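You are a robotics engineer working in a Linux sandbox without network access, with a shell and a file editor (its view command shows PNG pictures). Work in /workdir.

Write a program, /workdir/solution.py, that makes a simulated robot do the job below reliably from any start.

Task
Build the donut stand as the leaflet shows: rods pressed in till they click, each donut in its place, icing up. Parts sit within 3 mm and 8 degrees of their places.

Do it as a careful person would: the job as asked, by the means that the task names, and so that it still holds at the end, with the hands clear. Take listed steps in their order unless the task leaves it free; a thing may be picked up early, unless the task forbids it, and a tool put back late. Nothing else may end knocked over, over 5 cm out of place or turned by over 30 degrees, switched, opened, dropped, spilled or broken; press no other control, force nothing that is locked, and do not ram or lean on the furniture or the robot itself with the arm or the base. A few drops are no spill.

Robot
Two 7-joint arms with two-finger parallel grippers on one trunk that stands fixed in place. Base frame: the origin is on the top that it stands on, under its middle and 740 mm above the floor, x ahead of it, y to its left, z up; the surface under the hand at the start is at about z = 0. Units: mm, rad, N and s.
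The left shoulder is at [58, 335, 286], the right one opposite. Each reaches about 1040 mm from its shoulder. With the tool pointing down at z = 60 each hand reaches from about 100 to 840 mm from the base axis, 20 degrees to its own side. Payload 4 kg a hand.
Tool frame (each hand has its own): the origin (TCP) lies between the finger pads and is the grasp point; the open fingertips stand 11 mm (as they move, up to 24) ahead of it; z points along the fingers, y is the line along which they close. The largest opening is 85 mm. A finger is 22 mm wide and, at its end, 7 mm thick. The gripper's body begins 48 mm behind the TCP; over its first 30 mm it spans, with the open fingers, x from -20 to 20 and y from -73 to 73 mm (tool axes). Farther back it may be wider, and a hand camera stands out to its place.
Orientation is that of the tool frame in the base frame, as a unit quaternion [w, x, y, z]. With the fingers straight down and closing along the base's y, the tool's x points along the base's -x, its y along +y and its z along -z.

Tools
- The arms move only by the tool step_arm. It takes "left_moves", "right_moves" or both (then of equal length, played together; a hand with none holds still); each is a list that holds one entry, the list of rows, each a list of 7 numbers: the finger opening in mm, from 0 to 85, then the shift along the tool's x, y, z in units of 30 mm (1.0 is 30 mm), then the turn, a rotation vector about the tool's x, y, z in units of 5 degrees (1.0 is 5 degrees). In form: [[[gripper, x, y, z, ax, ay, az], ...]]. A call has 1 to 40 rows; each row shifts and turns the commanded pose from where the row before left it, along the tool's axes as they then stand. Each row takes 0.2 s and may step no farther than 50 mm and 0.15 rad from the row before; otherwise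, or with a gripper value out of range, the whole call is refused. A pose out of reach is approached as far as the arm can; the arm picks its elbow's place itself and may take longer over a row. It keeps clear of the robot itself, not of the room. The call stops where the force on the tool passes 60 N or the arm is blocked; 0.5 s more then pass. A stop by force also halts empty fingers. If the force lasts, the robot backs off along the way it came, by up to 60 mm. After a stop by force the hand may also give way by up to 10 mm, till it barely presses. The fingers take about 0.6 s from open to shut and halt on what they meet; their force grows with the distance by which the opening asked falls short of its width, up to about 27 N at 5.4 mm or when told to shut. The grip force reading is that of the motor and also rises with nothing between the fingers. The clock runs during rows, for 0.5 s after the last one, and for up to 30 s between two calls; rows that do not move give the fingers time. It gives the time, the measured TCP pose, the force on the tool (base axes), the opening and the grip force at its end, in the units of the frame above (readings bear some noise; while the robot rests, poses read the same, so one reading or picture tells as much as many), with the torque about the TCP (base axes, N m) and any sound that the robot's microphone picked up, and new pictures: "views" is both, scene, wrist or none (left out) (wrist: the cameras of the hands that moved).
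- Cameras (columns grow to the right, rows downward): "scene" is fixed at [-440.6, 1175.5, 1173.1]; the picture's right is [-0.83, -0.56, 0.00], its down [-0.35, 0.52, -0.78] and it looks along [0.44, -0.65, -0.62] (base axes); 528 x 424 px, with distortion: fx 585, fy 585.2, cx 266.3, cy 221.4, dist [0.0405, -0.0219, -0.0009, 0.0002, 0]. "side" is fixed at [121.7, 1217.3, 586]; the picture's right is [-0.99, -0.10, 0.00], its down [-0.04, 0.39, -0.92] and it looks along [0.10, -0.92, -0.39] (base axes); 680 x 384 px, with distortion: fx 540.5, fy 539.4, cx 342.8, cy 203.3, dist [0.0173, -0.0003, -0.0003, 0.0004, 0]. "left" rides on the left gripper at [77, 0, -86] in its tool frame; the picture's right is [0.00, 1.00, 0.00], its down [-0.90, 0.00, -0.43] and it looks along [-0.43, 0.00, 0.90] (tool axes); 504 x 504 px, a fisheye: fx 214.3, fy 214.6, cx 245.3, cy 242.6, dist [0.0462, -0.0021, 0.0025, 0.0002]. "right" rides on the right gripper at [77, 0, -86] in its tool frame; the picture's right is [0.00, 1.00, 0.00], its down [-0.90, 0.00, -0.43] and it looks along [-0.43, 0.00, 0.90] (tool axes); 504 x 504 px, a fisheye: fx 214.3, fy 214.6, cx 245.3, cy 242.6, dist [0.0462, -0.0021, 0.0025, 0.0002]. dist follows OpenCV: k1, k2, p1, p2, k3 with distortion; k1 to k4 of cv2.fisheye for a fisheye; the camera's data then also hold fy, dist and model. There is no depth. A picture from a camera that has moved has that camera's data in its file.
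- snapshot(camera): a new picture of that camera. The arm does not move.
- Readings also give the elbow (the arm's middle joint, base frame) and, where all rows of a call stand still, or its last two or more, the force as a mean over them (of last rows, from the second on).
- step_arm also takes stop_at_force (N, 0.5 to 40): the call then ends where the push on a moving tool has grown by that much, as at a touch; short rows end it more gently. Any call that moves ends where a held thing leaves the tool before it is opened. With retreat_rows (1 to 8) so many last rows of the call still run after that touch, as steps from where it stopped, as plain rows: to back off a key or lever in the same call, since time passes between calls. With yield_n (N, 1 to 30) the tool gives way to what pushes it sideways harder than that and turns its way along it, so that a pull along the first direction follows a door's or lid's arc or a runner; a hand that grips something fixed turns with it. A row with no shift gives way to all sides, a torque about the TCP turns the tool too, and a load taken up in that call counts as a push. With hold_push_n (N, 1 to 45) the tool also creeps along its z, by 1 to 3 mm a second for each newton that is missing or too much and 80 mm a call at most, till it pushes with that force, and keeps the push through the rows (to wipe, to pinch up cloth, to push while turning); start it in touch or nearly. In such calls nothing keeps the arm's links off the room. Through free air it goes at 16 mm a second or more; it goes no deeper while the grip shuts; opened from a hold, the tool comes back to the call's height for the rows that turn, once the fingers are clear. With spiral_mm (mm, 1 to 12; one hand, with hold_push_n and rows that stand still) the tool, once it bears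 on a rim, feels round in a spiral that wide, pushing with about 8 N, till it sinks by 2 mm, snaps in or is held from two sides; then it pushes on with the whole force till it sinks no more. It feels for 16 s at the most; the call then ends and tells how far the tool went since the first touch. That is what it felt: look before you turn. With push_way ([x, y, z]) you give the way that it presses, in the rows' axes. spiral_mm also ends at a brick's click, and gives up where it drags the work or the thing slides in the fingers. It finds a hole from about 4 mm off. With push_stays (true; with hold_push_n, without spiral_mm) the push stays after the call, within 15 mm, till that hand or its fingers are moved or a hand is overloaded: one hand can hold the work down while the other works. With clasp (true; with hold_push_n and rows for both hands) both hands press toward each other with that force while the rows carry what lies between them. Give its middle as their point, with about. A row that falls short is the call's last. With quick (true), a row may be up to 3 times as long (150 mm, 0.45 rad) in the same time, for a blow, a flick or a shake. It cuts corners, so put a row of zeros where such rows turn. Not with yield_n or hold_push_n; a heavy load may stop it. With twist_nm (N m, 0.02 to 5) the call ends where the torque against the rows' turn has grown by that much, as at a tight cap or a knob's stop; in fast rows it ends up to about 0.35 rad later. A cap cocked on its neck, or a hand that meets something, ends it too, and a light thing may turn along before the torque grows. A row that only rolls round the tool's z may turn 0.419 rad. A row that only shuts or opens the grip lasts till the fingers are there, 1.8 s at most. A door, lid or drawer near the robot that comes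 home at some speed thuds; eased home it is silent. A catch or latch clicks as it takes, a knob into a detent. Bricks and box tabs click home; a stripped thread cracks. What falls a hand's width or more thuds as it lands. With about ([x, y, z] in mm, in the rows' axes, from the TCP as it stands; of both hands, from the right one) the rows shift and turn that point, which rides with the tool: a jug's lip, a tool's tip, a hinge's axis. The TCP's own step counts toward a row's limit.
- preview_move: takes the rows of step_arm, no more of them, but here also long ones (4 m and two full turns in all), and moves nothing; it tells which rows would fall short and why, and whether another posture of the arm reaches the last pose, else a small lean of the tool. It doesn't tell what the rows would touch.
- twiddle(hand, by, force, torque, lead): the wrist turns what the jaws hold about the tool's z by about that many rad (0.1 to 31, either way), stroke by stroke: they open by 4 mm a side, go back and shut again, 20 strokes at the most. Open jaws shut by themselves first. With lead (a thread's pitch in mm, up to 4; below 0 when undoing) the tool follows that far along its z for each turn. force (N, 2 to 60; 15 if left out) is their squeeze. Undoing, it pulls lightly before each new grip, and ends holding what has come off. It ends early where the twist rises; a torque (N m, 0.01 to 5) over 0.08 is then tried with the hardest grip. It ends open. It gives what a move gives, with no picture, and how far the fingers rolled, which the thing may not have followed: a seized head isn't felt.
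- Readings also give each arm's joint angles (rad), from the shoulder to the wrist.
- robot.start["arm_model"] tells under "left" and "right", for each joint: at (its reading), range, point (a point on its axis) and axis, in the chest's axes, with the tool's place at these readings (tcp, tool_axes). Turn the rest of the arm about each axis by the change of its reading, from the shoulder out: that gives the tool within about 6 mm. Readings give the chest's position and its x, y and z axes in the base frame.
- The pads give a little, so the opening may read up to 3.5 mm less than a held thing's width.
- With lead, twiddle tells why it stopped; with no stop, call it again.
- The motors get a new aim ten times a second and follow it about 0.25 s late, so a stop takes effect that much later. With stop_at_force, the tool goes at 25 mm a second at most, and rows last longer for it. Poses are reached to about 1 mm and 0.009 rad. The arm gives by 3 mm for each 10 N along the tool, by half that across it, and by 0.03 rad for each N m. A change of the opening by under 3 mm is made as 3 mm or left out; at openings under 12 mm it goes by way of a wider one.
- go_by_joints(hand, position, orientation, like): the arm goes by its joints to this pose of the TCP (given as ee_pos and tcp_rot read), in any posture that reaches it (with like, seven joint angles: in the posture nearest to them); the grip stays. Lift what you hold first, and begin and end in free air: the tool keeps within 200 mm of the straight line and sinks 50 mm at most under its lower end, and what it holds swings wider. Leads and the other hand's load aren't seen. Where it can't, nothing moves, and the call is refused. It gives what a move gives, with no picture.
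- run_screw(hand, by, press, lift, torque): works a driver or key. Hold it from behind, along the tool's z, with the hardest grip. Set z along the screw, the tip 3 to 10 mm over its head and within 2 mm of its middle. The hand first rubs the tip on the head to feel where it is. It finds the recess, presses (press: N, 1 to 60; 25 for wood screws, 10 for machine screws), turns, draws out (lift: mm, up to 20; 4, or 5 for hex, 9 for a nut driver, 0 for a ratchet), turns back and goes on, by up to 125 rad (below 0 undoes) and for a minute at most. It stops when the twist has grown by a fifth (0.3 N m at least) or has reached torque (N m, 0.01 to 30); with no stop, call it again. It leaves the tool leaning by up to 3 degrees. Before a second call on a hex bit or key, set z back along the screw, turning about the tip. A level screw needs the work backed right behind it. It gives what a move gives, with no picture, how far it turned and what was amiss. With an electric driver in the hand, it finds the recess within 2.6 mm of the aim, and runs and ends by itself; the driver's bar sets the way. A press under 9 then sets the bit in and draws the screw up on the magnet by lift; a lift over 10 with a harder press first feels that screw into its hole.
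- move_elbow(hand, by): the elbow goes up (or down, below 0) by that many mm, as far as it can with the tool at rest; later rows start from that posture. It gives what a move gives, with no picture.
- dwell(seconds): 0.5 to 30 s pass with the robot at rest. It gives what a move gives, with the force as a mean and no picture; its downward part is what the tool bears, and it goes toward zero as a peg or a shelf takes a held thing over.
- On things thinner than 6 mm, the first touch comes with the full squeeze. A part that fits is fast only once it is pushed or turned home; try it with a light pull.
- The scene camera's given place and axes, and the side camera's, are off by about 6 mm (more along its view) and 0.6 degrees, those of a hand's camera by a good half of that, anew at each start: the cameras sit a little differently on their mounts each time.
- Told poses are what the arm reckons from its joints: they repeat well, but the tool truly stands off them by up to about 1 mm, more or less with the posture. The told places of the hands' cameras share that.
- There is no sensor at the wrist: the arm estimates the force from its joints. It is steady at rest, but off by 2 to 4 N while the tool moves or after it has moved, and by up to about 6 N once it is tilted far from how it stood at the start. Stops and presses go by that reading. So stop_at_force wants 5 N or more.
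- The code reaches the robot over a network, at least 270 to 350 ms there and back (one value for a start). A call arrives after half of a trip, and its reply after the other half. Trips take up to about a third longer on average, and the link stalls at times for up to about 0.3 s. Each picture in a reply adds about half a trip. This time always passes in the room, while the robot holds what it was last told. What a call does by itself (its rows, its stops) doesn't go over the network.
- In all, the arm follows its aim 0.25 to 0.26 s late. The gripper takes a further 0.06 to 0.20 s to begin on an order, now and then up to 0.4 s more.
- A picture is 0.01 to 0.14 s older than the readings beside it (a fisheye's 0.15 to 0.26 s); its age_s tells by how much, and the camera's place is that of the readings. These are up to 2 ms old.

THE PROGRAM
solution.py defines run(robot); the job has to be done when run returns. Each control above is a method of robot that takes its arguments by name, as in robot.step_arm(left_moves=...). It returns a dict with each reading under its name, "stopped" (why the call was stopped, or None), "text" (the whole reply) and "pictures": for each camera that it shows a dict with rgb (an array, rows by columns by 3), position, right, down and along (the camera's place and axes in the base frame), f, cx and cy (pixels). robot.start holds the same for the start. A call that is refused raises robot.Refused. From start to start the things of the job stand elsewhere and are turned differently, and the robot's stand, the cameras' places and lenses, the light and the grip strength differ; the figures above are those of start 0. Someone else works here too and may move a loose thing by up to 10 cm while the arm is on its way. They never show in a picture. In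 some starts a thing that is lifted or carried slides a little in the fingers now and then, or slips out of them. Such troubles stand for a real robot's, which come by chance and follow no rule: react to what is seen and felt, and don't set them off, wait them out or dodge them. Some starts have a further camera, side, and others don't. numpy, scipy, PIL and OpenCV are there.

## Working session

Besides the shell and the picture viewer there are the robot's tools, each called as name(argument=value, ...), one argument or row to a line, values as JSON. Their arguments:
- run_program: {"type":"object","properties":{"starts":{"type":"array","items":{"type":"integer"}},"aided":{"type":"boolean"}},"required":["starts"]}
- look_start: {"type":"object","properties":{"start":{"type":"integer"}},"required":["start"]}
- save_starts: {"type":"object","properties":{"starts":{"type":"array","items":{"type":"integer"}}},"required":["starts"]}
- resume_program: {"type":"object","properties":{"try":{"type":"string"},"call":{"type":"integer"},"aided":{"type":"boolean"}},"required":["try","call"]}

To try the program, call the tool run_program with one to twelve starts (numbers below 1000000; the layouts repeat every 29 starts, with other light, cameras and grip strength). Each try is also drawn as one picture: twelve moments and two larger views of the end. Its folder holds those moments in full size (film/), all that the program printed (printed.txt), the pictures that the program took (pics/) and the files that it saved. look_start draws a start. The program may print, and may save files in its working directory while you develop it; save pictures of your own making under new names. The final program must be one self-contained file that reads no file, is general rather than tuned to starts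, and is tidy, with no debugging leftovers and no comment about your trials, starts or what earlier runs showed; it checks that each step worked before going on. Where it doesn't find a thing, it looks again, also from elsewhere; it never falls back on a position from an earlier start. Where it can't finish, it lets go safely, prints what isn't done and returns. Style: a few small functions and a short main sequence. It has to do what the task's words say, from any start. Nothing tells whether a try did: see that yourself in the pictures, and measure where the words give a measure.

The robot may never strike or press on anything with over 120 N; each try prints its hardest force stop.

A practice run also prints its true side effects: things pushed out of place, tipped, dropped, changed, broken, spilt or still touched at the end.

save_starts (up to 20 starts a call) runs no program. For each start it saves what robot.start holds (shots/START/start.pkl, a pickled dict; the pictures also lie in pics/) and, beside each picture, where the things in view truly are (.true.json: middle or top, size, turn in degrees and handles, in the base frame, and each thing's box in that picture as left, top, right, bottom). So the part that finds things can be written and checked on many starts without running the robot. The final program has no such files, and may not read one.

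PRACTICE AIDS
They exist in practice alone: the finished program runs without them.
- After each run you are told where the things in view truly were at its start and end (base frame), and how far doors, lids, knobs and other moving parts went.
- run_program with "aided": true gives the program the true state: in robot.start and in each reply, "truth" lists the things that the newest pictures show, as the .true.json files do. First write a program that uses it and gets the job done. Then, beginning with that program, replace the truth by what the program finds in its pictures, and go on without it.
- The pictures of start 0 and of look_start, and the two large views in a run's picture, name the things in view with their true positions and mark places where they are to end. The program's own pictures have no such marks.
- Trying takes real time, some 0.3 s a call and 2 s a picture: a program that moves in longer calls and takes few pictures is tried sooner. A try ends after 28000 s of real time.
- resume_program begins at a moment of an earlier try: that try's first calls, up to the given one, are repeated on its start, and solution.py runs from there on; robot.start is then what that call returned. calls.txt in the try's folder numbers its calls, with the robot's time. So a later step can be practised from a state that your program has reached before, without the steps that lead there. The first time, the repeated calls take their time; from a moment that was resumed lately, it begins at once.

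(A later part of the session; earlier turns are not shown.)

```bash
cd /workdir && cat build.sh && wc -l src/*.py && cat src/p1_model.py src/p2_arm.py
```

```text
#!/bin/bash
# ./build.sh [final] | [RUN STEP [COUNT]]
cd /workdir
if [ "$1" = final ]; then cat src/p[0-9]*.py | grep -v '^ *note(' | sed -e :a -e '/^\n*$/{$d;N;ba' -e '}' > solution.py; exit; fi
cat src/p[0-9]*.py > solution.py
python3 - "$@" >> solution.py <<'P'
import sys,pickle,glob
a=sys.argv[1:]; R=None; C=0
if a and a[0]!='-':
    d=glob.glob(f'/workdir/runs/{a[0]}*')[0]; R=pickle.load(open(d+'/states.pkl','rb'))[int(a[1])]
    L=open(d+'/log.txt').read().split('\n'); T=[l.split()[1] for l in L if l.startswith(f'#{R[0]} ')][0]
    print('resume',d,'log call',R[0],T,[l for l in open(d+'/calls.txt').read().split('\n') if l and abs(float(l.split()[1])-float(T[1:]))<0.6],file=sys.stderr)
if len(a)>2: C=int(a[2])
print(f'RESUME={R!r}\nCOUNT={C}')
P
cat src/dbg.py >> solution.py
python3 -m py_compile solution.py
   62 src/dbg.py
  103 src/p1_model.py
  225 src/p2_arm.py
   55 src/p3_picture.py
   80 src/p4_find.py
  116 src/p5_edges.py
  101 src/p6_plan.py
  155 src/p7_job.py
  203 src/p8_hand.py
   69 src/p9_main.py
 1169 total
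"""Builds the donut stand: rods, discs, donuts, finials and sign, in the leaflet's order."""
import collections
import functools
import itertools
from dataclasses import dataclass

import cv2
import numpy as np
from scipy.optimize import least_squares
from scipy.spatial.transform import Rotation as Rot

# ---------------------------------------------------------------- the kit (mm, degrees)

UP = np.array([0.0, 0.0, 1.0])
BASE_TOP, RACK_TOP, TRAY_TOP = 24.0, 20.0, 5.0
BUSHES = {'left': (-95, 16), 'middle': (0, 16), 'right': (95, 16)}
SLOT = (0, -51.1)
SEAT = 8.0
CAP_DEPTH = 13.0

# name: kind, width, height, place in the rack
KIT = {
    'short rod': ('rod', 8, 100, (-70, 64, 4)),
    'medium rod': ('rod', 8, 126, (0, 64, 4)),
    'long rod': ('rod', 8, 152, (70, 64, 4)),
    'horseshoe': ('finial', 23, 65, (-70, -70, RACK_TOP)),
    'trophy': ('finial', 23, 65, (0, -70, RACK_TOP)),
    'rose': ('finial', 23, 65, (70, -70, RACK_TOP)),
    'sign': ('sign', 72, 37, (0, -120, 4)),
    'disc': ('disc', 56, 11, None),
    'chocolate': ('donut', 54, 26, None),
    'strawberry': ('donut', 54, 26, None),
    'vanilla': ('donut', 54, 26, None),
}
STEPS = [
    ('medium rod', 'left'), ('long rod', 'middle'), ('short rod', 'right'),
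    ('disc', 'left'), ('disc', 'middle'), ('disc', 'right'),
    ('strawberry', 'left'), ('chocolate', 'middle'), ('vanilla', 'right'),
    ('vanilla', 'left'), ('strawberry', 'middle'), ('chocolate', 'right'),
    ('chocolate', 'left'), ('vanilla', 'middle'), ('strawberry', 'middle'),
    ('rose', 'right'), ('horseshoe', 'left'), ('trophy', 'middle'),
    ('sign', 'slot'),
]


class Trouble(Exception):
    """A step did not go as it should."""


@dataclass(eq=False)
class Part:
    """A part of the kit; foot is the middle of its underside."""
    name: str
    foot: np.ndarray
    yaw: float = 0.0

    def __post_init__(self):
        self.kind, self.width, self.height, _ = KIT[self.name]

    def blocks(self):
        """Upright rounded boxes round it: x, y, yaw, half length, half width, radius, top."""
        x, y, z = self.foot
        if self.kind == 'sign':
            return [(x, y, self.yaw, 36, 3, 0, z + self.height)]
        if self.kind == 'finial':
            return [(x, y, 0, 0, 0, 11.5, z + 22), (x, y, self.yaw, 21, 7, 0, z + self.height)]
        if self.kind == 'donut':
            return [(x, y, 0, 0, 0, 27, z + 19), (x, y, 0, 0, 0, 21, z + self.height)]
        return [(x, y, 0, 0, 0, self.width / 2, z + self.height)]

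    def shells(self):
        """Point sets whose convex hulls hold it."""
        for x, y, yaw, length, width, radius, top in self.blocks():
            rim = circle(radius + 2, 12) + np.sign(circle(1, 12)) * [length, width, 0]
            yield at((x, y, yaw), [*(rim + self.foot[2] * UP), *(rim + top * UP)])


def spin(yaw):
    return Rot.from_euler('z', yaw, degrees=True)


def at(frame, points):
    """Points given in a frame (x, y, yaw) on the table, in the robot's base frame."""
    return spin(frame[2]).apply(np.array(points, float)) + [frame[0], frame[1], 0]


def within(frame, points):
    """The reverse of at."""
    return spin(-frame[2]).apply(points - np.array([frame[0], frame[1], 0]))


def circle(radius, count=24):
    return radius * spin((np.arange(count)[:, None] + 0.5) * 360 / count).apply([1, 0, 0])


def unit(v):
    return v / np.linalg.norm(v, axis=-1, keepdims=True)


def apart(a, b):
    return float(np.hypot(a[0] - b[0], a[1] - b[1]))


# ---------------------------------------------------------------- arms

SIGN = {'left': 1, 'right': -1}
UPPER_ARM, FOREARM, WRIST_TO_TCP = 421.0, 314.0, 309.5


def attitude(yaw, pitch=0.0):
    """Fingers down, the camera facing along yaw; a pitch below 0 brings the camera on top."""
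    return Rot.from_euler('ZY', [yaw, -pitch], degrees=True) * Rot.from_quat([0, 1, 0, 0])


def heading_of(turn):
    x, y, _ = turn.apply([0, 1, 0])
    return np.degrees(np.arctan2(-x, y))


def posture(side, point, turn, swivel=0.0):
    """Joint angles for a tool pose, the elbow swivelled from on top, and their room to their ends."""
    def zyz(m):
        return np.arctan2(m[1, 2], m[0, 2]), np.arccos(np.clip(m[2, 2], -1, 1)), np.arctan2(m[2, 1], -m[2, 0])

    s = SIGN[side]
    wrist = point - WRIST_TO_TCP * turn.apply(UP) - [60, 330 * s, 286]
    span, bearing = np.linalg.norm(wrist), np.arctan2(wrist[1], wrist[0])
    elbow = np.arccos(np.clip((span ** 2 - UPPER_ARM ** 2 - FOREARM ** 2) / (2 * UPPER_ARM * FOREARM), -1, 1))
    lift = np.arccos(wrist[2] / span) - np.arcsin(min(1, FOREARM * np.sin(elbow) / span))
    upper = Rot.from_rotvec(swivel * wrist / span) * Rot.from_euler('ZY', [bearing, lift])
    a, b, c = zyz(upper.as_matrix()) if swivel else (bearing, lift, 0.0)
    if abs(c) > np.pi / 2:
        a, b, c = a - np.pi * np.sign(a), -b, c - np.pi * np.sign(c)
    roll, flex, twist = zyz(((upper * Rot.from_euler('y', elbow)).inv() * turn * spin(180)).as_matrix())
    room = min((span - 247) / 80, (728 - span) / 60, 2.0 - flex, flex - 0.3, 2.5 - abs(roll),
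               2.85 - abs(twist), 2.0 - abs(bearing), (np.hypot(*wrist[:2]) - 150) / 100)
    return [-s * a, b, s * c, elbow, s * roll, flex, s * twist], room


def fingertip(opening):
    """How far the fingertips stand ahead of the TCP."""
    return np.interp(opening, [0, 25, 55, 72, 85], [24, 23.5, 20, 15.5, 11])


def box(x0, x1, y0, y1, z0, z1):
    """Points on a box's surface."""
    ticks = [np.linspace(a, b, int((b - a) / 7) + 2) for a, b in ((x0, x1), (y0, y1), (z0, z1))]
    grid = np.stack(np.meshgrid(*ticks), -1).reshape(-1, 3)
    return grid[((grid == grid.min(0)) | (grid == grid.max(0))).any(1)]


def gripper(opening):
    """The gripper's pieces, as points in the tool frame."""
    half, tip = opening / 2, fingertip(opening)
    knee, root = np.array([0, half + 30, tip - 40]), np.array([0, 66, -68])
    outer = np.vstack([box(-14, 14, -14, 0, -3, 0) + p for p in np.linspace(knee, root, 8)])
    inner = np.vstack([box(-19, 19, 0, 10, -3, 0) + p for p in np.linspace([0, half + 3, tip - 38], [0, 12, -70], 8)])
    finger = [box(-11, 11, half, half + 9, tip - 37, tip), outer, inner]
    return finger + [p * [1, -1, 1] for p in finger] + [box(-20, 20, -36, 36, -78, -48),
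                                                        box(-32, 32, -42, 42, -100, -78)]


@functools.cache
def hull(opening):
    """Points all over the hand, its camera and the wrist, in the tool frame."""
    wrist = [circle(38 if z > -150 else 48, 30) + z * UP for z in range(-100, -330, -10)]
    return np.vstack([*gripper(opening), *wrist, box(-56, -30, -22, 22, -120, -80), box(66, 97, -14, 14, -112, -80),
                      box(38, 70, -10, 10, -122, -102), box(35, 85, -45, 45, -165, -135)])


def clearance(points, blocks):
    """The least distance of the points from the blocks."""
    blocks = np.array(blocks, float)
    blocks = blocks[np.hypot(*(blocks[:, :2] - points[0, :2]).T) - blocks[:, 3:6].sum(1) < 330]
    x, y, yaw, length, width, radius, top = blocks.T[..., None]
    dx, dy, c, s = points[:, 0] - x, points[:, 1] - y, np.cos(np.radians(yaw)), np.sin(np.radians(yaw))
    beside = np.hypot(np.maximum(abs(dx * c + dy * s) - length, 0), np.maximum(abs(dy * c - dx * s) - width, 0))
    return np.maximum(beside - radius, points[:, 2] - top).min(initial=100)


def best_posture(side, points, turn):
    """The posture at the first point that keeps most room at all of them, and that room."""
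    best = None, -np.inf
    for swivel in (0.0, 0.45, -0.45):
        found = [posture(side, point, turn, swivel) for point in points]
        room = min(0.45, *(r for _, r in found)) - 0.1 * abs(swivel)
        if room > best[1]:
            best = found[0][0], room
        if room > 0.35:
            break
    return best


def aloft(side, point, turn, height):
    """The point raised to travel height, and drawn toward the shoulder if it is far out."""
    high = np.array([point[0], point[1], max(height, point[2])])
    wrist = high - WRIST_TO_TCP * turn.apply(UP) - [60, 330 * SIGN[side], 286]
    excess = np.hypot(*wrist[:2]) - np.sqrt(650 ** 2 - wrist[2] ** 2)
    return high - max(0, excess) * unit(wrist * [1, 1, 0])


class Arm:
    """One arm: its last readings, the pose that it was last told, and its camera's mounting error."""

    def __init__(self, robot, side):
        self.robot, self.side, self.clicks, self.loaded = robot, side, 0, False
        self.read(robot.start)
        self.aim, self.facing, self.opening = self.point, self.turn, 85.0
        self.mounting = np.zeros(6)

    def read(self, reply):
        w, x, y, z = reply[f'{self.side}_tcp_rot']
        self.point, self.turn = np.array(reply[f'{self.side}_ee_pos'], float), Rot.from_quat([x, y, z, w])
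        self.width, self.squeeze = reply[f'{self.side}_gripper_width'], reply[f'{self.side}_finger_force']
        self.force = np.array(reply[f'{self.side}_wrist_force'], float)
        self.clicks += any(line.startswith('heard') and 'snap' in line for line in reply['text'].splitlines())

    def rest(self):
        self.read(self.robot.dwell(seconds=0.8))

    def holds(self):
        """Whether the fingers bear on something; a doubtful reading is taken again at rest."""
        for _ in range(3):
            if self.width > 3 and self.squeeze > 1:
                return True
            self.rest()
        return False

    def settle(self, reply, point, turn):
        """Notes where a call toward a pose has left the hand, and that its load is still there; gives any stop."""
        self.read(reply)
        way, stop = point - self.aim, reply['stopped'] or 'out of reach' * ('out of reach' in reply['text'])
        if "row's line" in stop:
            point = self.aim + way * np.clip((self.point - self.aim) @ way / (way @ way), 0, 1)
        elif stop:
            point, turn = self.point, self.turn
        self.aim, self.facing = point, turn
        if self.loaded and not self.holds():
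            self.loaded = False
            raise Trouble('it slipped out of the fingers')
        return stop

    def moves(self, rows):
        return {f'{self.side}_moves': [[[float(v) for v in (self.opening, *row)] for row in rows]]}

    def step(self, rows, point, turn, **feel):
        return self.settle(self.robot.step_arm(**self.moves(rows), **feel), point, turn)

    def move(self, point, stride=40, **feel):
        """Goes straight to the point; tells whether it got there, rather than to a touch that was asked for."""
        for _ in range(4):
            way = self.facing.inv().apply(point - self.aim)
            count = int(np.clip(np.ceil(np.linalg.norm(way) / stride), 1, 40))
            stop = self.step([[*way / count / 30, 0, 0, 0]] * count, point, self.facing, **feel)
            if 'left the tool' not in stop:
                break
        if stop and "row's line" not in stop:
            raise Trouble(f'the {self.side} hand did not get to {point.round()} ({stop})')
        return not stop

    def face(self, turn):
        """Turns the tool a little, on the spot."""
        way = (self.facing.inv() * turn).as_rotvec(degrees=True)
        count = int(np.linalg.norm(way) / 8) + 1
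        self.step([[0, 0, 0, *way / count / 5]] * count, self.aim, turn)

    def grip(self, opening):
        self.opening, self.loaded = opening, False
        self.step([[0] * 6] * 3, self.aim, self.facing)

    def swing(self, point, turn, onward=(), choosy=True):
        """Goes through free air by the joints, into a posture that also suits the onward points."""
        x, y, z, w = turn.as_quat().tolist()
        wish = {'like': [float(q) for q in best_posture(self.side, [point, *onward], turn)[0]]} if choosy else {}
        try:
            reply = self.robot.go_by_joints(hand=self.side, position=point.tolist(), orientation=[w, x, y, z], **wish)
        except self.robot.Refused:
            return False
        return not self.settle(reply, point, turn)

    def rows_through(self, poses):
        """The rows that lead through the poses, or none if the arm would fall short of one."""
        rows = [[*r.inv().apply(q - p) / 30, *(r.inv() * t).as_rotvec(True) / 5]
                for (p, r), (q, t) in itertools.pairwise([(self.aim, self.facing), *poses])]
        fine = len(rows) <= 40 and 'every row is in reach' in self.robot.preview_move(**self.moves(rows))['text']
        return rows if fine else []

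    def reaches(self, points):
        return not points or bool(self.rows_through([(point, self.facing) for point in points]))

    def glide(self, point, turn, onward=()):
        """Goes straight through free air, turning whichever way round keeps the onward points in reach too."""
        short = (heading_of(turn) - heading_of(self.facing) + 180) % 360 - 180
        for yaw in (short, short - np.copysign(360, short)):
            lean = ((spin(yaw) * self.facing).inv() * turn).as_rotvec(degrees=True)
            count = int(max(np.linalg.norm(point - self.aim) / 45, (abs(yaw) + np.linalg.norm(lean)) / 8)) + 1
            poses = [(self.aim + s * (point - self.aim), spin(s * yaw) * self.facing * Rot.from_rotvec(s * lean, True))
                     for s in np.linspace(0, 1, count + 1)[1:]]
            if rows := self.rows_through(poses + [(p, turn) for p in onward]):
                return not self.step(rows[:count], point, turn)
        return False

    def jump(self, point, turn, onward=()):
        """Gets to a pose from which the onward points are in reach, if need be by a detour; tells whether it did."""
        front = np.array([420.0, 280.0 * SIGN[self.side], 380.0]), attitude(180)
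        ways = self.swing, self.glide, self.swing, self.glide, functools.partial(self.swing, choosy=False)
        for attempt, go in enumerate(ways):
            if attempt > 1 and not self.swing(*front):
                self.glide(*front)
            if go(point, turn, onward) and self.reaches(onward):
                return True
        return False

    def rise(self):
        """Goes up to where the hand is above everything."""
        if self.aim[2] < 220:
            self.move(np.array([*self.aim[:2], 220]))
        self.move(aloft(self.side, self.aim, self.facing, 290))

    def park(self):
        spot = np.array([150.0, 820.0 * SIGN[self.side], 350.0])
        if np.linalg.norm(self.point - spot) > 20:
            self.jump(spot, attitude(-110 * SIGN[self.side]))

    def look(self):
        return Picture(self.robot.snapshot(camera=self.side)['pictures'][self.side], self)
```

```bash
cd /workdir && cat src/p3_picture.py src/p4_find.py src/p5_edges.py
```

```text
# ---------------------------------------------------------------- pictures


class Picture:
    """A hand camera's picture, with what the hand and other things hide in it."""

    def __init__(self, shot, arm):
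        self.shot, self.mounting = shot, arm.mounting
        rgb = cv2.GaussianBlur(shot['rgb'].astype(np.float32), (0, 0), 0.6)
        grey = (rgb.min(2) > 0.72 * rgb.max(2)) & (rgb.min(2) > 80) & (rgb.max(2) < 245)
        tint = np.median(rgb[grey] / rgb[grey].mean(1, keepdims=True), 0)
        self.rgb = np.maximum(rgb / tint.astype(np.float32), rgb * (rgb > 245))
        self.open = np.zeros(rgb.shape[:2], np.uint8)
        cv2.circle(self.open, (round(shot['cx']), round(shot['cy'])), 240, 1, -1)
        for piece in gripper(arm.width):
            self.hide(arm.point + arm.turn.apply(piece))

    def pose(self, mounting=None):
        """The camera's place and axes, corrected by its mounting error (mm, degrees)."""
        error = self.mounting if mounting is None else mounting
        axes = np.array([self.shot['right'], self.shot['down'], self.shot['along']], float)
        return self.shot['position'] + error[:3] @ axes, Rot.from_rotvec(-error[3:], degrees=True).as_matrix() @ axes

    def project(self, points, mounting=None):
        place, axes = self.pose(mounting)
        local = (points - place) @ axes.T
        off = np.hypot(local[..., 0], local[..., 1]) + 1e-9
        angle = np.arctan2(off, local[..., 2])
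        bent = angle * np.polyval([*self.shot['dist'][::-1], 1], np.minimum(angle, 1.6) ** 2) / off
        return local[..., :2] * bent[..., None] * [self.shot['f'], self.shot['fy']] + [self.shot['cx'], self.shot['cy']]

    def hide(self, points):
        cv2.fillConvexPoly(self.open, cv2.convexHull(self.project(points).round().astype(np.int32)), 0)

    def behind(self, parts):
        """Marks what the parts hide."""
        for part in parts:
            for shell in part.shells():
                self.hide(shell)
        return self

    def read(self, pixels):
        """Colours at the pixels, and whether each is in plain view."""
        grid = pixels.reshape(-1, pixels.shape[-2], 2).astype(np.float32)
        values = cv2.remap(self.rgb, grid, None, cv2.INTER_LINEAR)
        seen = cv2.remap(self.open, grid, None, cv2.INTER_NEAREST) > 0
        return values.reshape(*pixels.shape[:-1], -1), seen.reshape(pixels.shape[:-1])

    def plan(self, middle, reach, cell):
        """The level plane round the middle as seen from above: its points, colours and what is seen."""
        ticks = np.arange(-reach, reach + cell / 2, cell)
        points = middle + np.stack([*np.meshgrid(ticks, ticks), np.zeros((len(ticks),) * 2)], -1)
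        return points, *self.read(self.project(points))


# ---------------------------------------------------------------- finding things by colour

# log red/green, log blue/green, least and most brightness
COLOURS = {
    'strawberry': (0.5, 0.13, 90, 300), 'vanilla': (0.06, -0.12, 110, 300), 'chocolate': (0.41, -0.21, 40, 190),
    'disc': (0.23, -0.38, 105, 300), 'rack': (0.2, -0.14, 35, 135),
}


def field(x0, x1, y0, y1, pitch=6):
    xs, ys = (np.linspace(a, b, int((b - a) / pitch) + 1) for a, b in ((x0, x1), (y0, y1)))
    return np.array([(x, y, 0) for x in xs for y in ys])


def border(x0, x1, y0, y1, pitch=6):
    points = field(x0, x1, y0, y1, pitch)
    return points[np.isin(points[:, 0], (x0, x1)) | np.isin(points[:, 1], (y0, y1))]


def likeness(rgb, name):
    """How much each pixel looks like the named thing, 0 to 1; glare may have paled its colour."""
    *hue, least, most = COLOURS[name]
    logs, bright, hue = np.log(rgb + 3), rgb.max(-1), np.array(hue)
    colour = logs[..., ::2] - logs[..., 1:2]
    depth = np.clip(colour @ hue / (hue @ hue), np.interp(bright, [225, 265], [1, 0.65]), 1.3)
    off = np.linalg.norm(colour - depth[..., None] * hue, axis=-1) / (0.055 + 0.13 * np.linalg.norm(hue))
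    return np.clip(1.6 - off, 0, 1) * np.clip(np.minimum(bright - least, most - bright) / 20, 0, 1)


def search(picture, layers, marks, middle, reach, yaws=(0,), cell=3.0):
    """Scores a pattern of marks (points, layer, weight) at all places; gives places, scores and yaws."""
    half = int(max(np.linalg.norm(points, axis=1).max() for points, _, _ in marks) / cell) + 2
    places, rgb, seen = picture.plan(middle, (round(reach / cell) + half) * cell, cell)
    maps = np.dstack(layers(rgb, seen)).astype(np.float32)
    scores = []
    for yaw in yaws:
        kernel = np.zeros((2 * half + 1, 2 * half + 1, maps.shape[2]), np.float32)
        for points, layer, weight in marks:
            x, y, _ = (spin(yaw).apply(points) / cell + half).round().astype(int).T
            np.add.at(kernel, (y, x, layer), weight / len(points))
        scores.append(cv2.matchTemplate(maps, kernel, cv2.TM_CCORR))
    places = places[half:-half, half:-half]
    on_bench = (places[..., 0] > 40) & (places[..., 0] < 470)
    return places, np.max(scores, 0) * on_bench, np.array(yaws)[np.argmax(scores, 0)]


def best_frame(places, scores, yaws):
    best = np.unravel_index(scores.argmax(), scores.shape)
    return scores[best], np.array([*places[best][:2], yaws[best]], float)


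def spot_base(picture, middle, reach, yaws=range(0, 360, 3)):
    """A white slab with three dark bushes and a dark slot; gives a score and its frame."""
    bushes = np.vstack([circle(3, 6) + [*bush, 0] for bush in BUSHES.values()])
    marks = [(field(-135, 135, -35, 55, 15), 0, 0.5), (border(-138, 138, -62, 61), 0, 1.0),
             (border(-153, 153, -76, 76), 0, -0.6), (field(-34, 34, -54, -48, 3), 0, -0.5), (bushes, 0, -0.4)]
    return best_frame(*search(picture, lambda rgb, seen: [np.where(seen, np.minimum(rgb[..., 2] / 210, 1), 0.6)],
                              marks, np.array([*middle[:2], BASE_TOP]), reach, yaws))


def spot_rack(picture, middle, reach, yaws=range(0, 360, 4)):
    """A dark wooden board, at first with three oak discs across it; gives a score and its frame."""
    discs = np.vstack([circle(16, 10) + [x, 0, 0] for x in (-75, 0, 75)])
    marks = [(field(-95, 95, -130, 78, 15), 0, 0.5), (border(-98, 98, -134, 81), 0, 0.5),
             (border(-112, 112, -148, 95), 0, -0.5), (discs, 1, 0.5)]
    return best_frame(*search(picture, lambda rgb, seen: [likeness(rgb, 'rack') * seen, likeness(rgb, 'disc') * seen],
                              marks, np.array([*middle[:2], RACK_TOP + 3]), reach, yaws))


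def spot_rings(picture, name, middle, reach):
    """The discs, or donuts of one icing, whose tops lie at the middle's height; gives scores and places."""
    body = np.vstack([circle(radius, 36) for radius in (11, 15, 19, 22, 24)])
    marks = [(body, 0, 1.0), (np.vstack([circle(30, 36), circle(34, 36)]), 0, -1.0), (circle(1.5, 4), 0, -0.25)]
    places, scores, _ = search(picture, lambda rgb, seen: [np.where(seen, likeness(cv2.medianBlur(rgb, 5), name), 0.2)],
                               marks, middle, reach, cell=1.5)
    scores = cv2.GaussianBlur(scores, (0, 0), 1)
    peaks = (scores == cv2.dilate(scores, np.ones((35, 35)))) & (scores > 0.3)
    return sorted(zip(scores[peaks], places[peaks]), key=lambda found: -found[0])


# ---------------------------------------------------------------- measuring things by their edges


def round_edge(centre, radius, count=24):
    """An edge as rows of a point, its outward way and its way along."""
    out = circle(1, count)
    return np.stack([centre + radius * out, out, np.cross(UP, out)], 1)


def straight_edge(start, end, out, pitch=4):
    start, end = np.array(start, float), np.array(end, float)
    points = np.linspace(start, end, int(np.linalg.norm(end - start) / pitch) + 3)[1:-1]
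    return np.stack(np.broadcast_arrays(points, np.array(out, float), unit(end - start)), 1)


def square_edge(x0, x1, y0, y1, z, pitch=4):
    return np.vstack([straight_edge((x0, y, z), (x1, y, z), (0, s, 0), pitch) for y, s in ((y0, -1), (y1, 1))] +
                     [straight_edge((x, y0, z), (x, y1, z), (s, 0, 0), pitch) for x, s in ((x0, -1), (x1, 1))])


def placed(edge, pose):
    """The edge moved to a pose: x, y, yaw and a rise."""
    moved = edge @ spin(pose[2]).as_matrix().T
    moved[:, 0] += [pose[0], pose[1], pose[3]]
    return moved


def far_sides(edge, pose, picture):
    """Those parts of a slab's top edge whose side faces are turned away from the camera."""
    moved = placed(edge, pose)
    return edge[((picture.pose()[0] - moved[:, 0]) * moved[:, 1]).sum(1) < 0]


def outline(part, picture):
    """The edge of a round part as the camera sees it, in the part's own frame."""
    edge = round_edge([0, 0, 0], 1, 48)
    out = edge[:, 1]
    sight = part.foot + part.width / 2 * out + min(part.height, 22) / 2 * UP - picture.pose()[0]
    normal = unit(out - UP * (out * sight).sum(1, keepdims=True) / sight[:, 2:])
    if part.kind == 'donut':
        bulge = np.array([10.5, 10.5, 13])
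        edge[:, 0] = 16 * out + 13 * UP + unit(normal * bulge) * bulge
    elif part.kind == 'rod':
        edge[:, 0] = 3.3 * out
    else:
        edge[:, 0] = part.width / 2 * out + UP * min(part.height, 22) * (normal[:, 2:] > 0)
    edge[:, 1] = normal
    return edge[normal[:, 2] < 0] if part.kind == 'rod' else edge


def trace(picture, edge, reach, rise):
    """Finds the edge in the picture, up to reach pixels across it: pixels, normals, and which are sound.

    Across it, outward, the colours weighted by rise grow; with no rise any change of colour counts."""
    pixels = picture.project(edge[:, 0])
    normals = unit(picture.project(edge[:, 0] + 0.1 * edge[:, 2]) - pixels)[:, ::-1] * [1, -1]
    normals *= np.sign(((picture.project(edge[:, 0] + 0.1 * edge[:, 1]) - pixels) * normals).sum(1))[:, None]
    steps = np.arange(-reach - 1, reach + 1.1, 0.5)
    rgb, seen = picture.read(pixels[:, None] + steps[:, None] * normals[:, None])
    change = rgb[:, 4:] - rgb[:, :-4]
    change = np.linalg.norm(change, axis=2) / 1.7 if rise is None else change @ rise
    best = change[:, 1:-1].argmax(1) + 1
    before, peak, after = (change[np.arange(len(best)), best + k] for k in (-1, 0, 1))
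    offset = steps[best + 2] + 0.25 * (before - after) / np.minimum(before - 2 * peak + after, -1e-6)
    sound = (peak > 14) & (peak >= before) & (peak >= after)
    return pixels + offset[:, None] * normals, normals, sound & seen.all(1), seen.all(1)


def misfit(picture, edge, traced, mounting=None):
    pixels, normals, sound, _ = traced
    return ((picture.project(edge[sound, 0], mounting) - pixels[sound]) * normals[sound]).sum(1)


def fit(picture, edges, guess, leeway, reaches=(5, 3, 2)):
    """Fits a thing's edges (edge, rise, weight) from a guessed pose that may be off by about leeway.

    Gives the pose and the share of the edge in view that was found."""
    guess, leeway = np.array(guess, float), np.array(leeway, float)
    pose, edges = guess, [edge for edge in edges if len(edge[0])]
    for reach in reaches:
        traces = [trace(picture, placed(edge, pose), reach, rise) for edge, rise, _ in edges]

        def errors(shift):
            return [misfit(picture, placed(edge, guess + shift * leeway), traced) * weight
                    for (edge, _, weight), traced in zip(edges, traces)]

        shift = least_squares(lambda s: np.concatenate([*errors(s), 0.5 * s]), (pose - guess) / leeway,
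                              loss='soft_l1' if reach > 2 else 'cauchy', f_scale=0.5, x_scale=1 / leeway).x
        pose = guess + shift * leeway
    found = sum((abs(error) < 0.9 * weight).sum() for error, (_, _, weight) in zip(errors(shift), edges))
    return pose, found / max(sum(traced[3].sum() for traced in traces), 0.2 * sum(len(e[0]) for e in edges))


BRASS_EDGE = np.vstack([square_edge(-38.7, 38.7, SLOT[1] - 6.7, SLOT[1] + 6.7, BASE_TOP, 3)] +
                       [round_edge([*bush, BASE_TOP], 8.3) for bush in BUSHES.values()])
BASE_EDGE = square_edge(-144.2, 144.2, -66.85, 66.85, BASE_TOP, 6)
RACK_EDGE = square_edge(-104.3, 104.3, -138.7, 89.2, RACK_TOP)
RED, GREEN, BLUE = np.eye(3)


def calibrate(pictures, frames):
    """The camera's mounting error and the base's frame, from views of the base's brass from several sides."""
    traces = [trace(p, placed(BRASS_EDGE, pose), 2, BLUE) for p, pose in zip(pictures, frames)]

    def errors(x):
        mounting, frame, slips = x[:6], x[6:9], x[9:].reshape(-1, 4)
        views = [misfit(picture, placed(BRASS_EDGE, np.append(frame, 0) + slip * [1, 1, 0.15, 1]), traced, mounting)
                 for picture, traced, slip in zip(pictures, traces, slips)]
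        return np.concatenate([*views, 1.0 * x[9:], 0.15 * mounting[:3], 1.0 * mounting[3:]])

    start = np.concatenate([np.zeros(6), frames[0][:3], np.zeros(4 * len(pictures))])
    start = least_squares(errors, start).x
    x = least_squares(errors, start, loss='soft_l1', f_scale=0.5).x
    return x[:6], x[6:9]
```

```bash
cd /workdir && cat src/p6_plan.py src/p7_job.py
```

```text
# ---------------------------------------------------------------- choosing how to take and set a part

ROBOT_BLOCKS = [(0, 0, 0, 0, 0, 58, 80), (-20, 0, 0, 95, 34, 0, 110), (-100, 0, 0, 100, 0, 25, 2000),
                (60, 330, 0, 0, 0, 56, 400), (60, -330, 0, 0, 0, 56, 400)]
ALL_ROUND = tuple(range(0, 360, 20))


@dataclass
class Grasp:
    """A way to hold a part. The offset leads from its foot to the TCP, with x along the camera's heading."""
    pitch: float
    offset: np.ndarray
    width: float
    slack: float
    headings: tuple = ALL_ROUND
    cost: float = 0.0

    @property
    def opening(self):
        return min(85, self.width + self.slack)


@dataclass
class Approach:
    """A vertical way down to a part or its place: from top by clear to low."""
    cost: float
    heading: float
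    turn: Rot
    top: np.ndarray
    clear: np.ndarray
    low: np.ndarray

    def reached_by(self, arm):
        """Brings the hand to clear, if it can go on from there."""
        return arm.jump(self.top, self.turn, [self.clear, self.low]) and arm.move(self.clear)


def tip_offset(pitch, width, above, along=0.0):
    """The offset that brings the pads' lowest corners so far above the part's foot."""
    lean = np.radians(abs(pitch))
    return np.array([along - pitch / 7, 0, above + fingertip(width) * np.cos(lean) + 11 * np.sin(lean)])


def grasps(part):
    if part.kind == 'rod':
        return [Grasp(p, part.height * UP - attitude(0, p).apply([-0.6 * p, 0, -43]), 8, 16, cost=abs(p) / 20)
                for p in (0, -10, 10, -20, 20)]
    if part.kind == 'finial':
        flats = (11.25, 168.75, 191.25, 348.75)
        return [Grasp(p, tip_offset(p, 23, 4), 23, 14, flats, abs(p) / 50) for p in (0, -12, 12, -24, 24, -34)]
    if part.kind == 'sign':
        faces = [Grasp(p, tip_offset(p, 6, 25, -np.sign(p) * end), 6, 10, (0, 180))
                 for p, end in ((14, 29), (20, 29), (20, 22), (26, 22)) for p in (p, -p)]
        return faces + [Grasp(p, tip_offset(p, 72, 26), 72, 13, (90, 270)) for p in (12, 20, 30, -38)]
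    above = 2 if part.kind == 'disc' else 5
    return [Grasp(p, tip_offset(p, part.width, above), part.width, 13, cost=cost)
            for p, cost in ((-36, 0), (-28, 0.1), (0, 0.2), (-15, 0.3))]


def gap_at(point, turn, opening, blocks):
    """How far the hand stays from the blocks and from the leaflet that leans at the back of the bench."""
    points = point + turn.apply(hull(opening))
    leaflet = 0.85 * (435 + 0.6 * points[:, 2] - points[:, 0])
    return min(clearance(points, blocks), leaflet[points[:, 2] < 275].min(initial=100))


def approach(side, part, grasp, heading, blocks):
    """The approach to the part from a heading, or None where the arm or the hand has no room."""
    turn, low = attitude(part.yaw + heading, grasp.pitch), part.foot + spin(part.yaw + heading).apply(grasp.offset)
    tops = [(apart(block, low), block[6]) for block in blocks if block[6] < 300] + [(0, part.foot[2] + part.height)]
    clear = low + UP * max(60, max(top for distance, top in tops if distance < 130) + 15 - part.foot[2])
    top = aloft(side, clear, turn, max(160, *(top for _, top in tops)) + 60 + grasp.offset[2])
    room = best_posture(side, [top, clear, low], turn)[1]
    other_arm = (85, -480 * SIGN[side], 0, 10, 150, 75, 2000)
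    gap = gap_at(low, turn, grasp.opening, [*blocks, other_arm]) if room > -0.04 else 0
    return Approach(6 / (gap + 1) + 0.15 / (room + 0.1), heading, turn, top, clear, low) if gap > 1.5 else None


def let_go_early(goal, grasp, rod):
    """How far above its place a ring must be let go, so that the rod does not reach the hand."""
    points = grasp.offset + attitude(0, grasp.pitch).apply(hull(grasp.width))
    roof = points[np.hypot(points[:, 0], points[:, 1]) < 8, 2].min(initial=500)
    return max(0.0, rod.foot[2] + rod.height + 6 - roof - goal.foot[2])


def setting(side, goal, grasp, built, blocks, headings):
    """The approaches to a part's place."""
    rods = [part for part in built if part.kind == 'rod' and apart(part.foot, goal.foot) < 10]
    early = let_go_early(goal, grasp, rods[0]) if goal.kind in ('disc', 'donut') else 0
    raised = Part(goal.name, goal.foot + early * UP, goal.yaw)
    ways = [way for heading in headings if (way := approach(side, raised, grasp, heading, blocks))]
    for way in ways:
        way.cost += early / 25
    return ways


def turning_cost(part, taken, set_down):
    """Finials must keep their front; the sign reads the same from both sides."""
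    return 0 if taken == set_down else {'finial': np.inf, 'sign': 3}.get(part.kind, 0)


# ---------------------------------------------------------------- the bench


class Bench:
    """What is known of the bench: the base, the rack, the loose parts and those that are built in."""

    def __init__(self, robot):
        self.arms = {side: Arm(robot, side) for side in SIGN}
        self.base = self.rack = self.busy = self.load = None
        self.loose, self.built, self.fences, self.tray = [], [], [], []
        self.setbacks = collections.Counter()

    def use(self, side):
        """Gives the arm, with the other out of its way."""
        if self.busy != side:
            self.arms['left' if side == 'right' else 'right'].park()
        self.busy = side
        return self.arms[side]

    def blocks(self, without=None):
        parts = [part for part in self.loose + self.built if part is not without]
        return ROBOT_BLOCKS + self.fences + [block for part in parts for block in part.blocks()]

    def look(self, arm, without=None):
        """A picture in which what the parts hide is marked."""
        return arm.look().behind(part for part in self.loose + self.built if part is not without)

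    def floor(self, place):
        """The height of what a ring lies on."""
        for frame, edge in ((self.rack, RACK_EDGE), (self.base, BASE_EDGE)):
            local, corners = within(frame, place), edge[:, 0]
            if (local > corners.min(0))[:2].all() and (local < corners.max(0))[:2].all():
                return corners[0, 2]
        return TRAY_TOP if not self.tray or min(apart(place, spot) for spot in self.tray) < 62 else 0.0

    def goal(self, name, place):
        """The part as it is to sit."""
        kind = KIT[name][0]
        foot = at(self.base, [*BUSHES.get(place, SLOT), SEAT if kind in ('rod', 'sign') else BASE_TOP])
        pile = [part for part in self.built if apart(part.foot, foot) < 10]
        if kind == 'finial':
            foot[2] = pile[0].foot[2] + pile[0].height - CAP_DEPTH
        elif kind in ('disc', 'donut'):
            foot[2] += sum(part.height for part in pile[1:])
        return Part(name, foot, self.base[2])

    def move_frame(self, which, frame, riders):
        """Takes a new frame for the base or the rack; what stands on it goes along."""
        old = getattr(self, which)
        for part in riders:
            part.foot = at(frame, within(old, part.foot))
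            part.yaw += frame[2] - old[2]
        setattr(self, which, np.array(frame[:3]))


def calibration_views(bench, side):
    """Poses above the base from well spread headings, as pairs of a high and a low point."""
    middle, chosen = at(bench.base, [0, 0, BASE_TOP]), []
    for pitch, count in ((0, 3), (-30, 2)):
        views = []
        for yaw in range(0, 360, 15):
            turn = attitude(yaw, pitch)
            low = aloft(side, middle - turn.apply([50, 0, 110]), turn, 0)
            high = aloft(side, low, turn, 250)
            if (turn.inv().apply(middle - low)[0] > 20 and best_posture(side, [high, low], turn)[1] > 0.1
                    and min(gap_at(p, turn, 85, bench.blocks()) for p in (low, (low + high) / 2)) > 20):
                views.append((yaw, turn, high, low))
        chosen += max(itertools.combinations(views, min(count, len(views))), key=lambda group: min(
            (abs((a[0] - b[0] + 180) % 360 - 180) for a, b in itertools.combinations(group, 2)), default=0))
    return chosen


def calibrate_arm(bench, side):
    arm, pictures, poses = bench.use(side), [], []
    for _, turn, high, low in calibration_views(bench, side):
        if not (arm.swing(high, turn, [low]) and arm.reaches([low])):
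            continue
        for point in ([high, low] if not pictures else [low]):
            arm.move(point)
            picture = arm.look()
            frame = spot_base(picture, bench.base, 120)[1]
            pose, share = fit(picture, [(BRASS_EDGE, BLUE, 1)], [*frame, 0], [4, 4, 2, 4])
            if share > 0.6:
                pictures.append(picture)
                poses.append(pose)
        arm.move(high)
    if len(pictures) > 1:
        arm.mounting[:], bench.base = calibrate(pictures, poses)
    note('calibrated', side, len(pictures), arm.mounting, bench.base)


def look_over(bench):
    """Pictures of the whole bench from high above: each time round there are more, from other places."""
    pictures = []
    for x, shift in ((330, 0), (260, 150), (400, -150)):
        for side, y in (('right', -620), ('right', -200), ('left', 220)):
            arm = bench.use(side)
            if arm.jump(np.array([x, y + shift, 330.0]), attitude(180)):
                pictures.append(arm.look().behind(bench.built))
        yield pictures


def clearest(spot, pictures):
    return max((spot(p, [270, p.pose()[0][1]], 260) for p in pictures), key=lambda found: found[0])


def find_rings(bench, pictures, name):
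    """The discs or donuts of a kind that are not yet built in, each as seen from nearest above."""
    floor, rise = (RACK_TOP, 11) if name == 'disc' else (TRAY_TOP, 21)
    found = []
    for picture in pictures:
        camera = picture.pose()[0]
        for score, place in spot_rings(picture, name, np.array([270, camera[1], floor + rise]), 300):
            ground = bench.floor(place)
            place = camera + (place - camera) * (ground + rise - camera[2]) / (place[2] - camera[2])
            found += [(score - apart(place, camera) / 1500, place - rise * UP)] if score > 0.47 else []
    parts = []
    for _, foot in sorted(found, key=lambda f: -f[0]):
        if all(apart(foot, part.foot) > 40 for part in parts):
            parts.append(Part(name, foot))
    return parts[:3 - sum(part.name == name for part in bench.built)]


def take_stock(bench, pictures):
    """Finds the loose parts anew; tells whether all are there."""
    done = [part.name for part in bench.built]
    bench.loose = [Part(name, at(bench.rack, place), bench.rack[2]) for name, (*_, place) in KIT.items()
                   if place and name not in done]
    for name in ('disc', 'chocolate', 'strawberry', 'vanilla'):
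        bench.loose += find_rings(bench, pictures, name)
    note('stock', bench.rack, len(bench.loose) + len(bench.built))
    return len(bench.loose) + len(bench.built) == len(STEPS)


def survey(bench):
    """Finds everything from high above and calibrates both cameras on the base."""
    for arm in bench.arms.values():
        arm.rise()
    for pictures in look_over(bench):
        (base_score, bench.base), (rack_score, bench.rack) = (clearest(s, pictures) for s in (spot_base, spot_rack))
        note('survey', base_score, rack_score)
        if take_stock(bench, pictures) and base_score > 0.5 and rack_score > 0.75:
            break
    if base_score < 0.4 or rack_score < 0.6:
        raise Trouble('the base or the rack is not to be seen')
    left = max(part.foot[1] for part in bench.loose)
    right = at(bench.rack, RACK_EDGE[:, 0])[:, 1].min()
    bench.fences = [(300, left + 295, 0, 500, 200, 0, 100), (300, right - 230, 0, 500, 200, 0, 70)]
    for side in SIGN:
        calibrate_arm(bench, side)
    bench.rack = clearest(spot_rack, pictures)[1]
    take_stock(bench, pictures)
    bench.tray = [part.foot for part in bench.loose if part.kind == 'donut']
```

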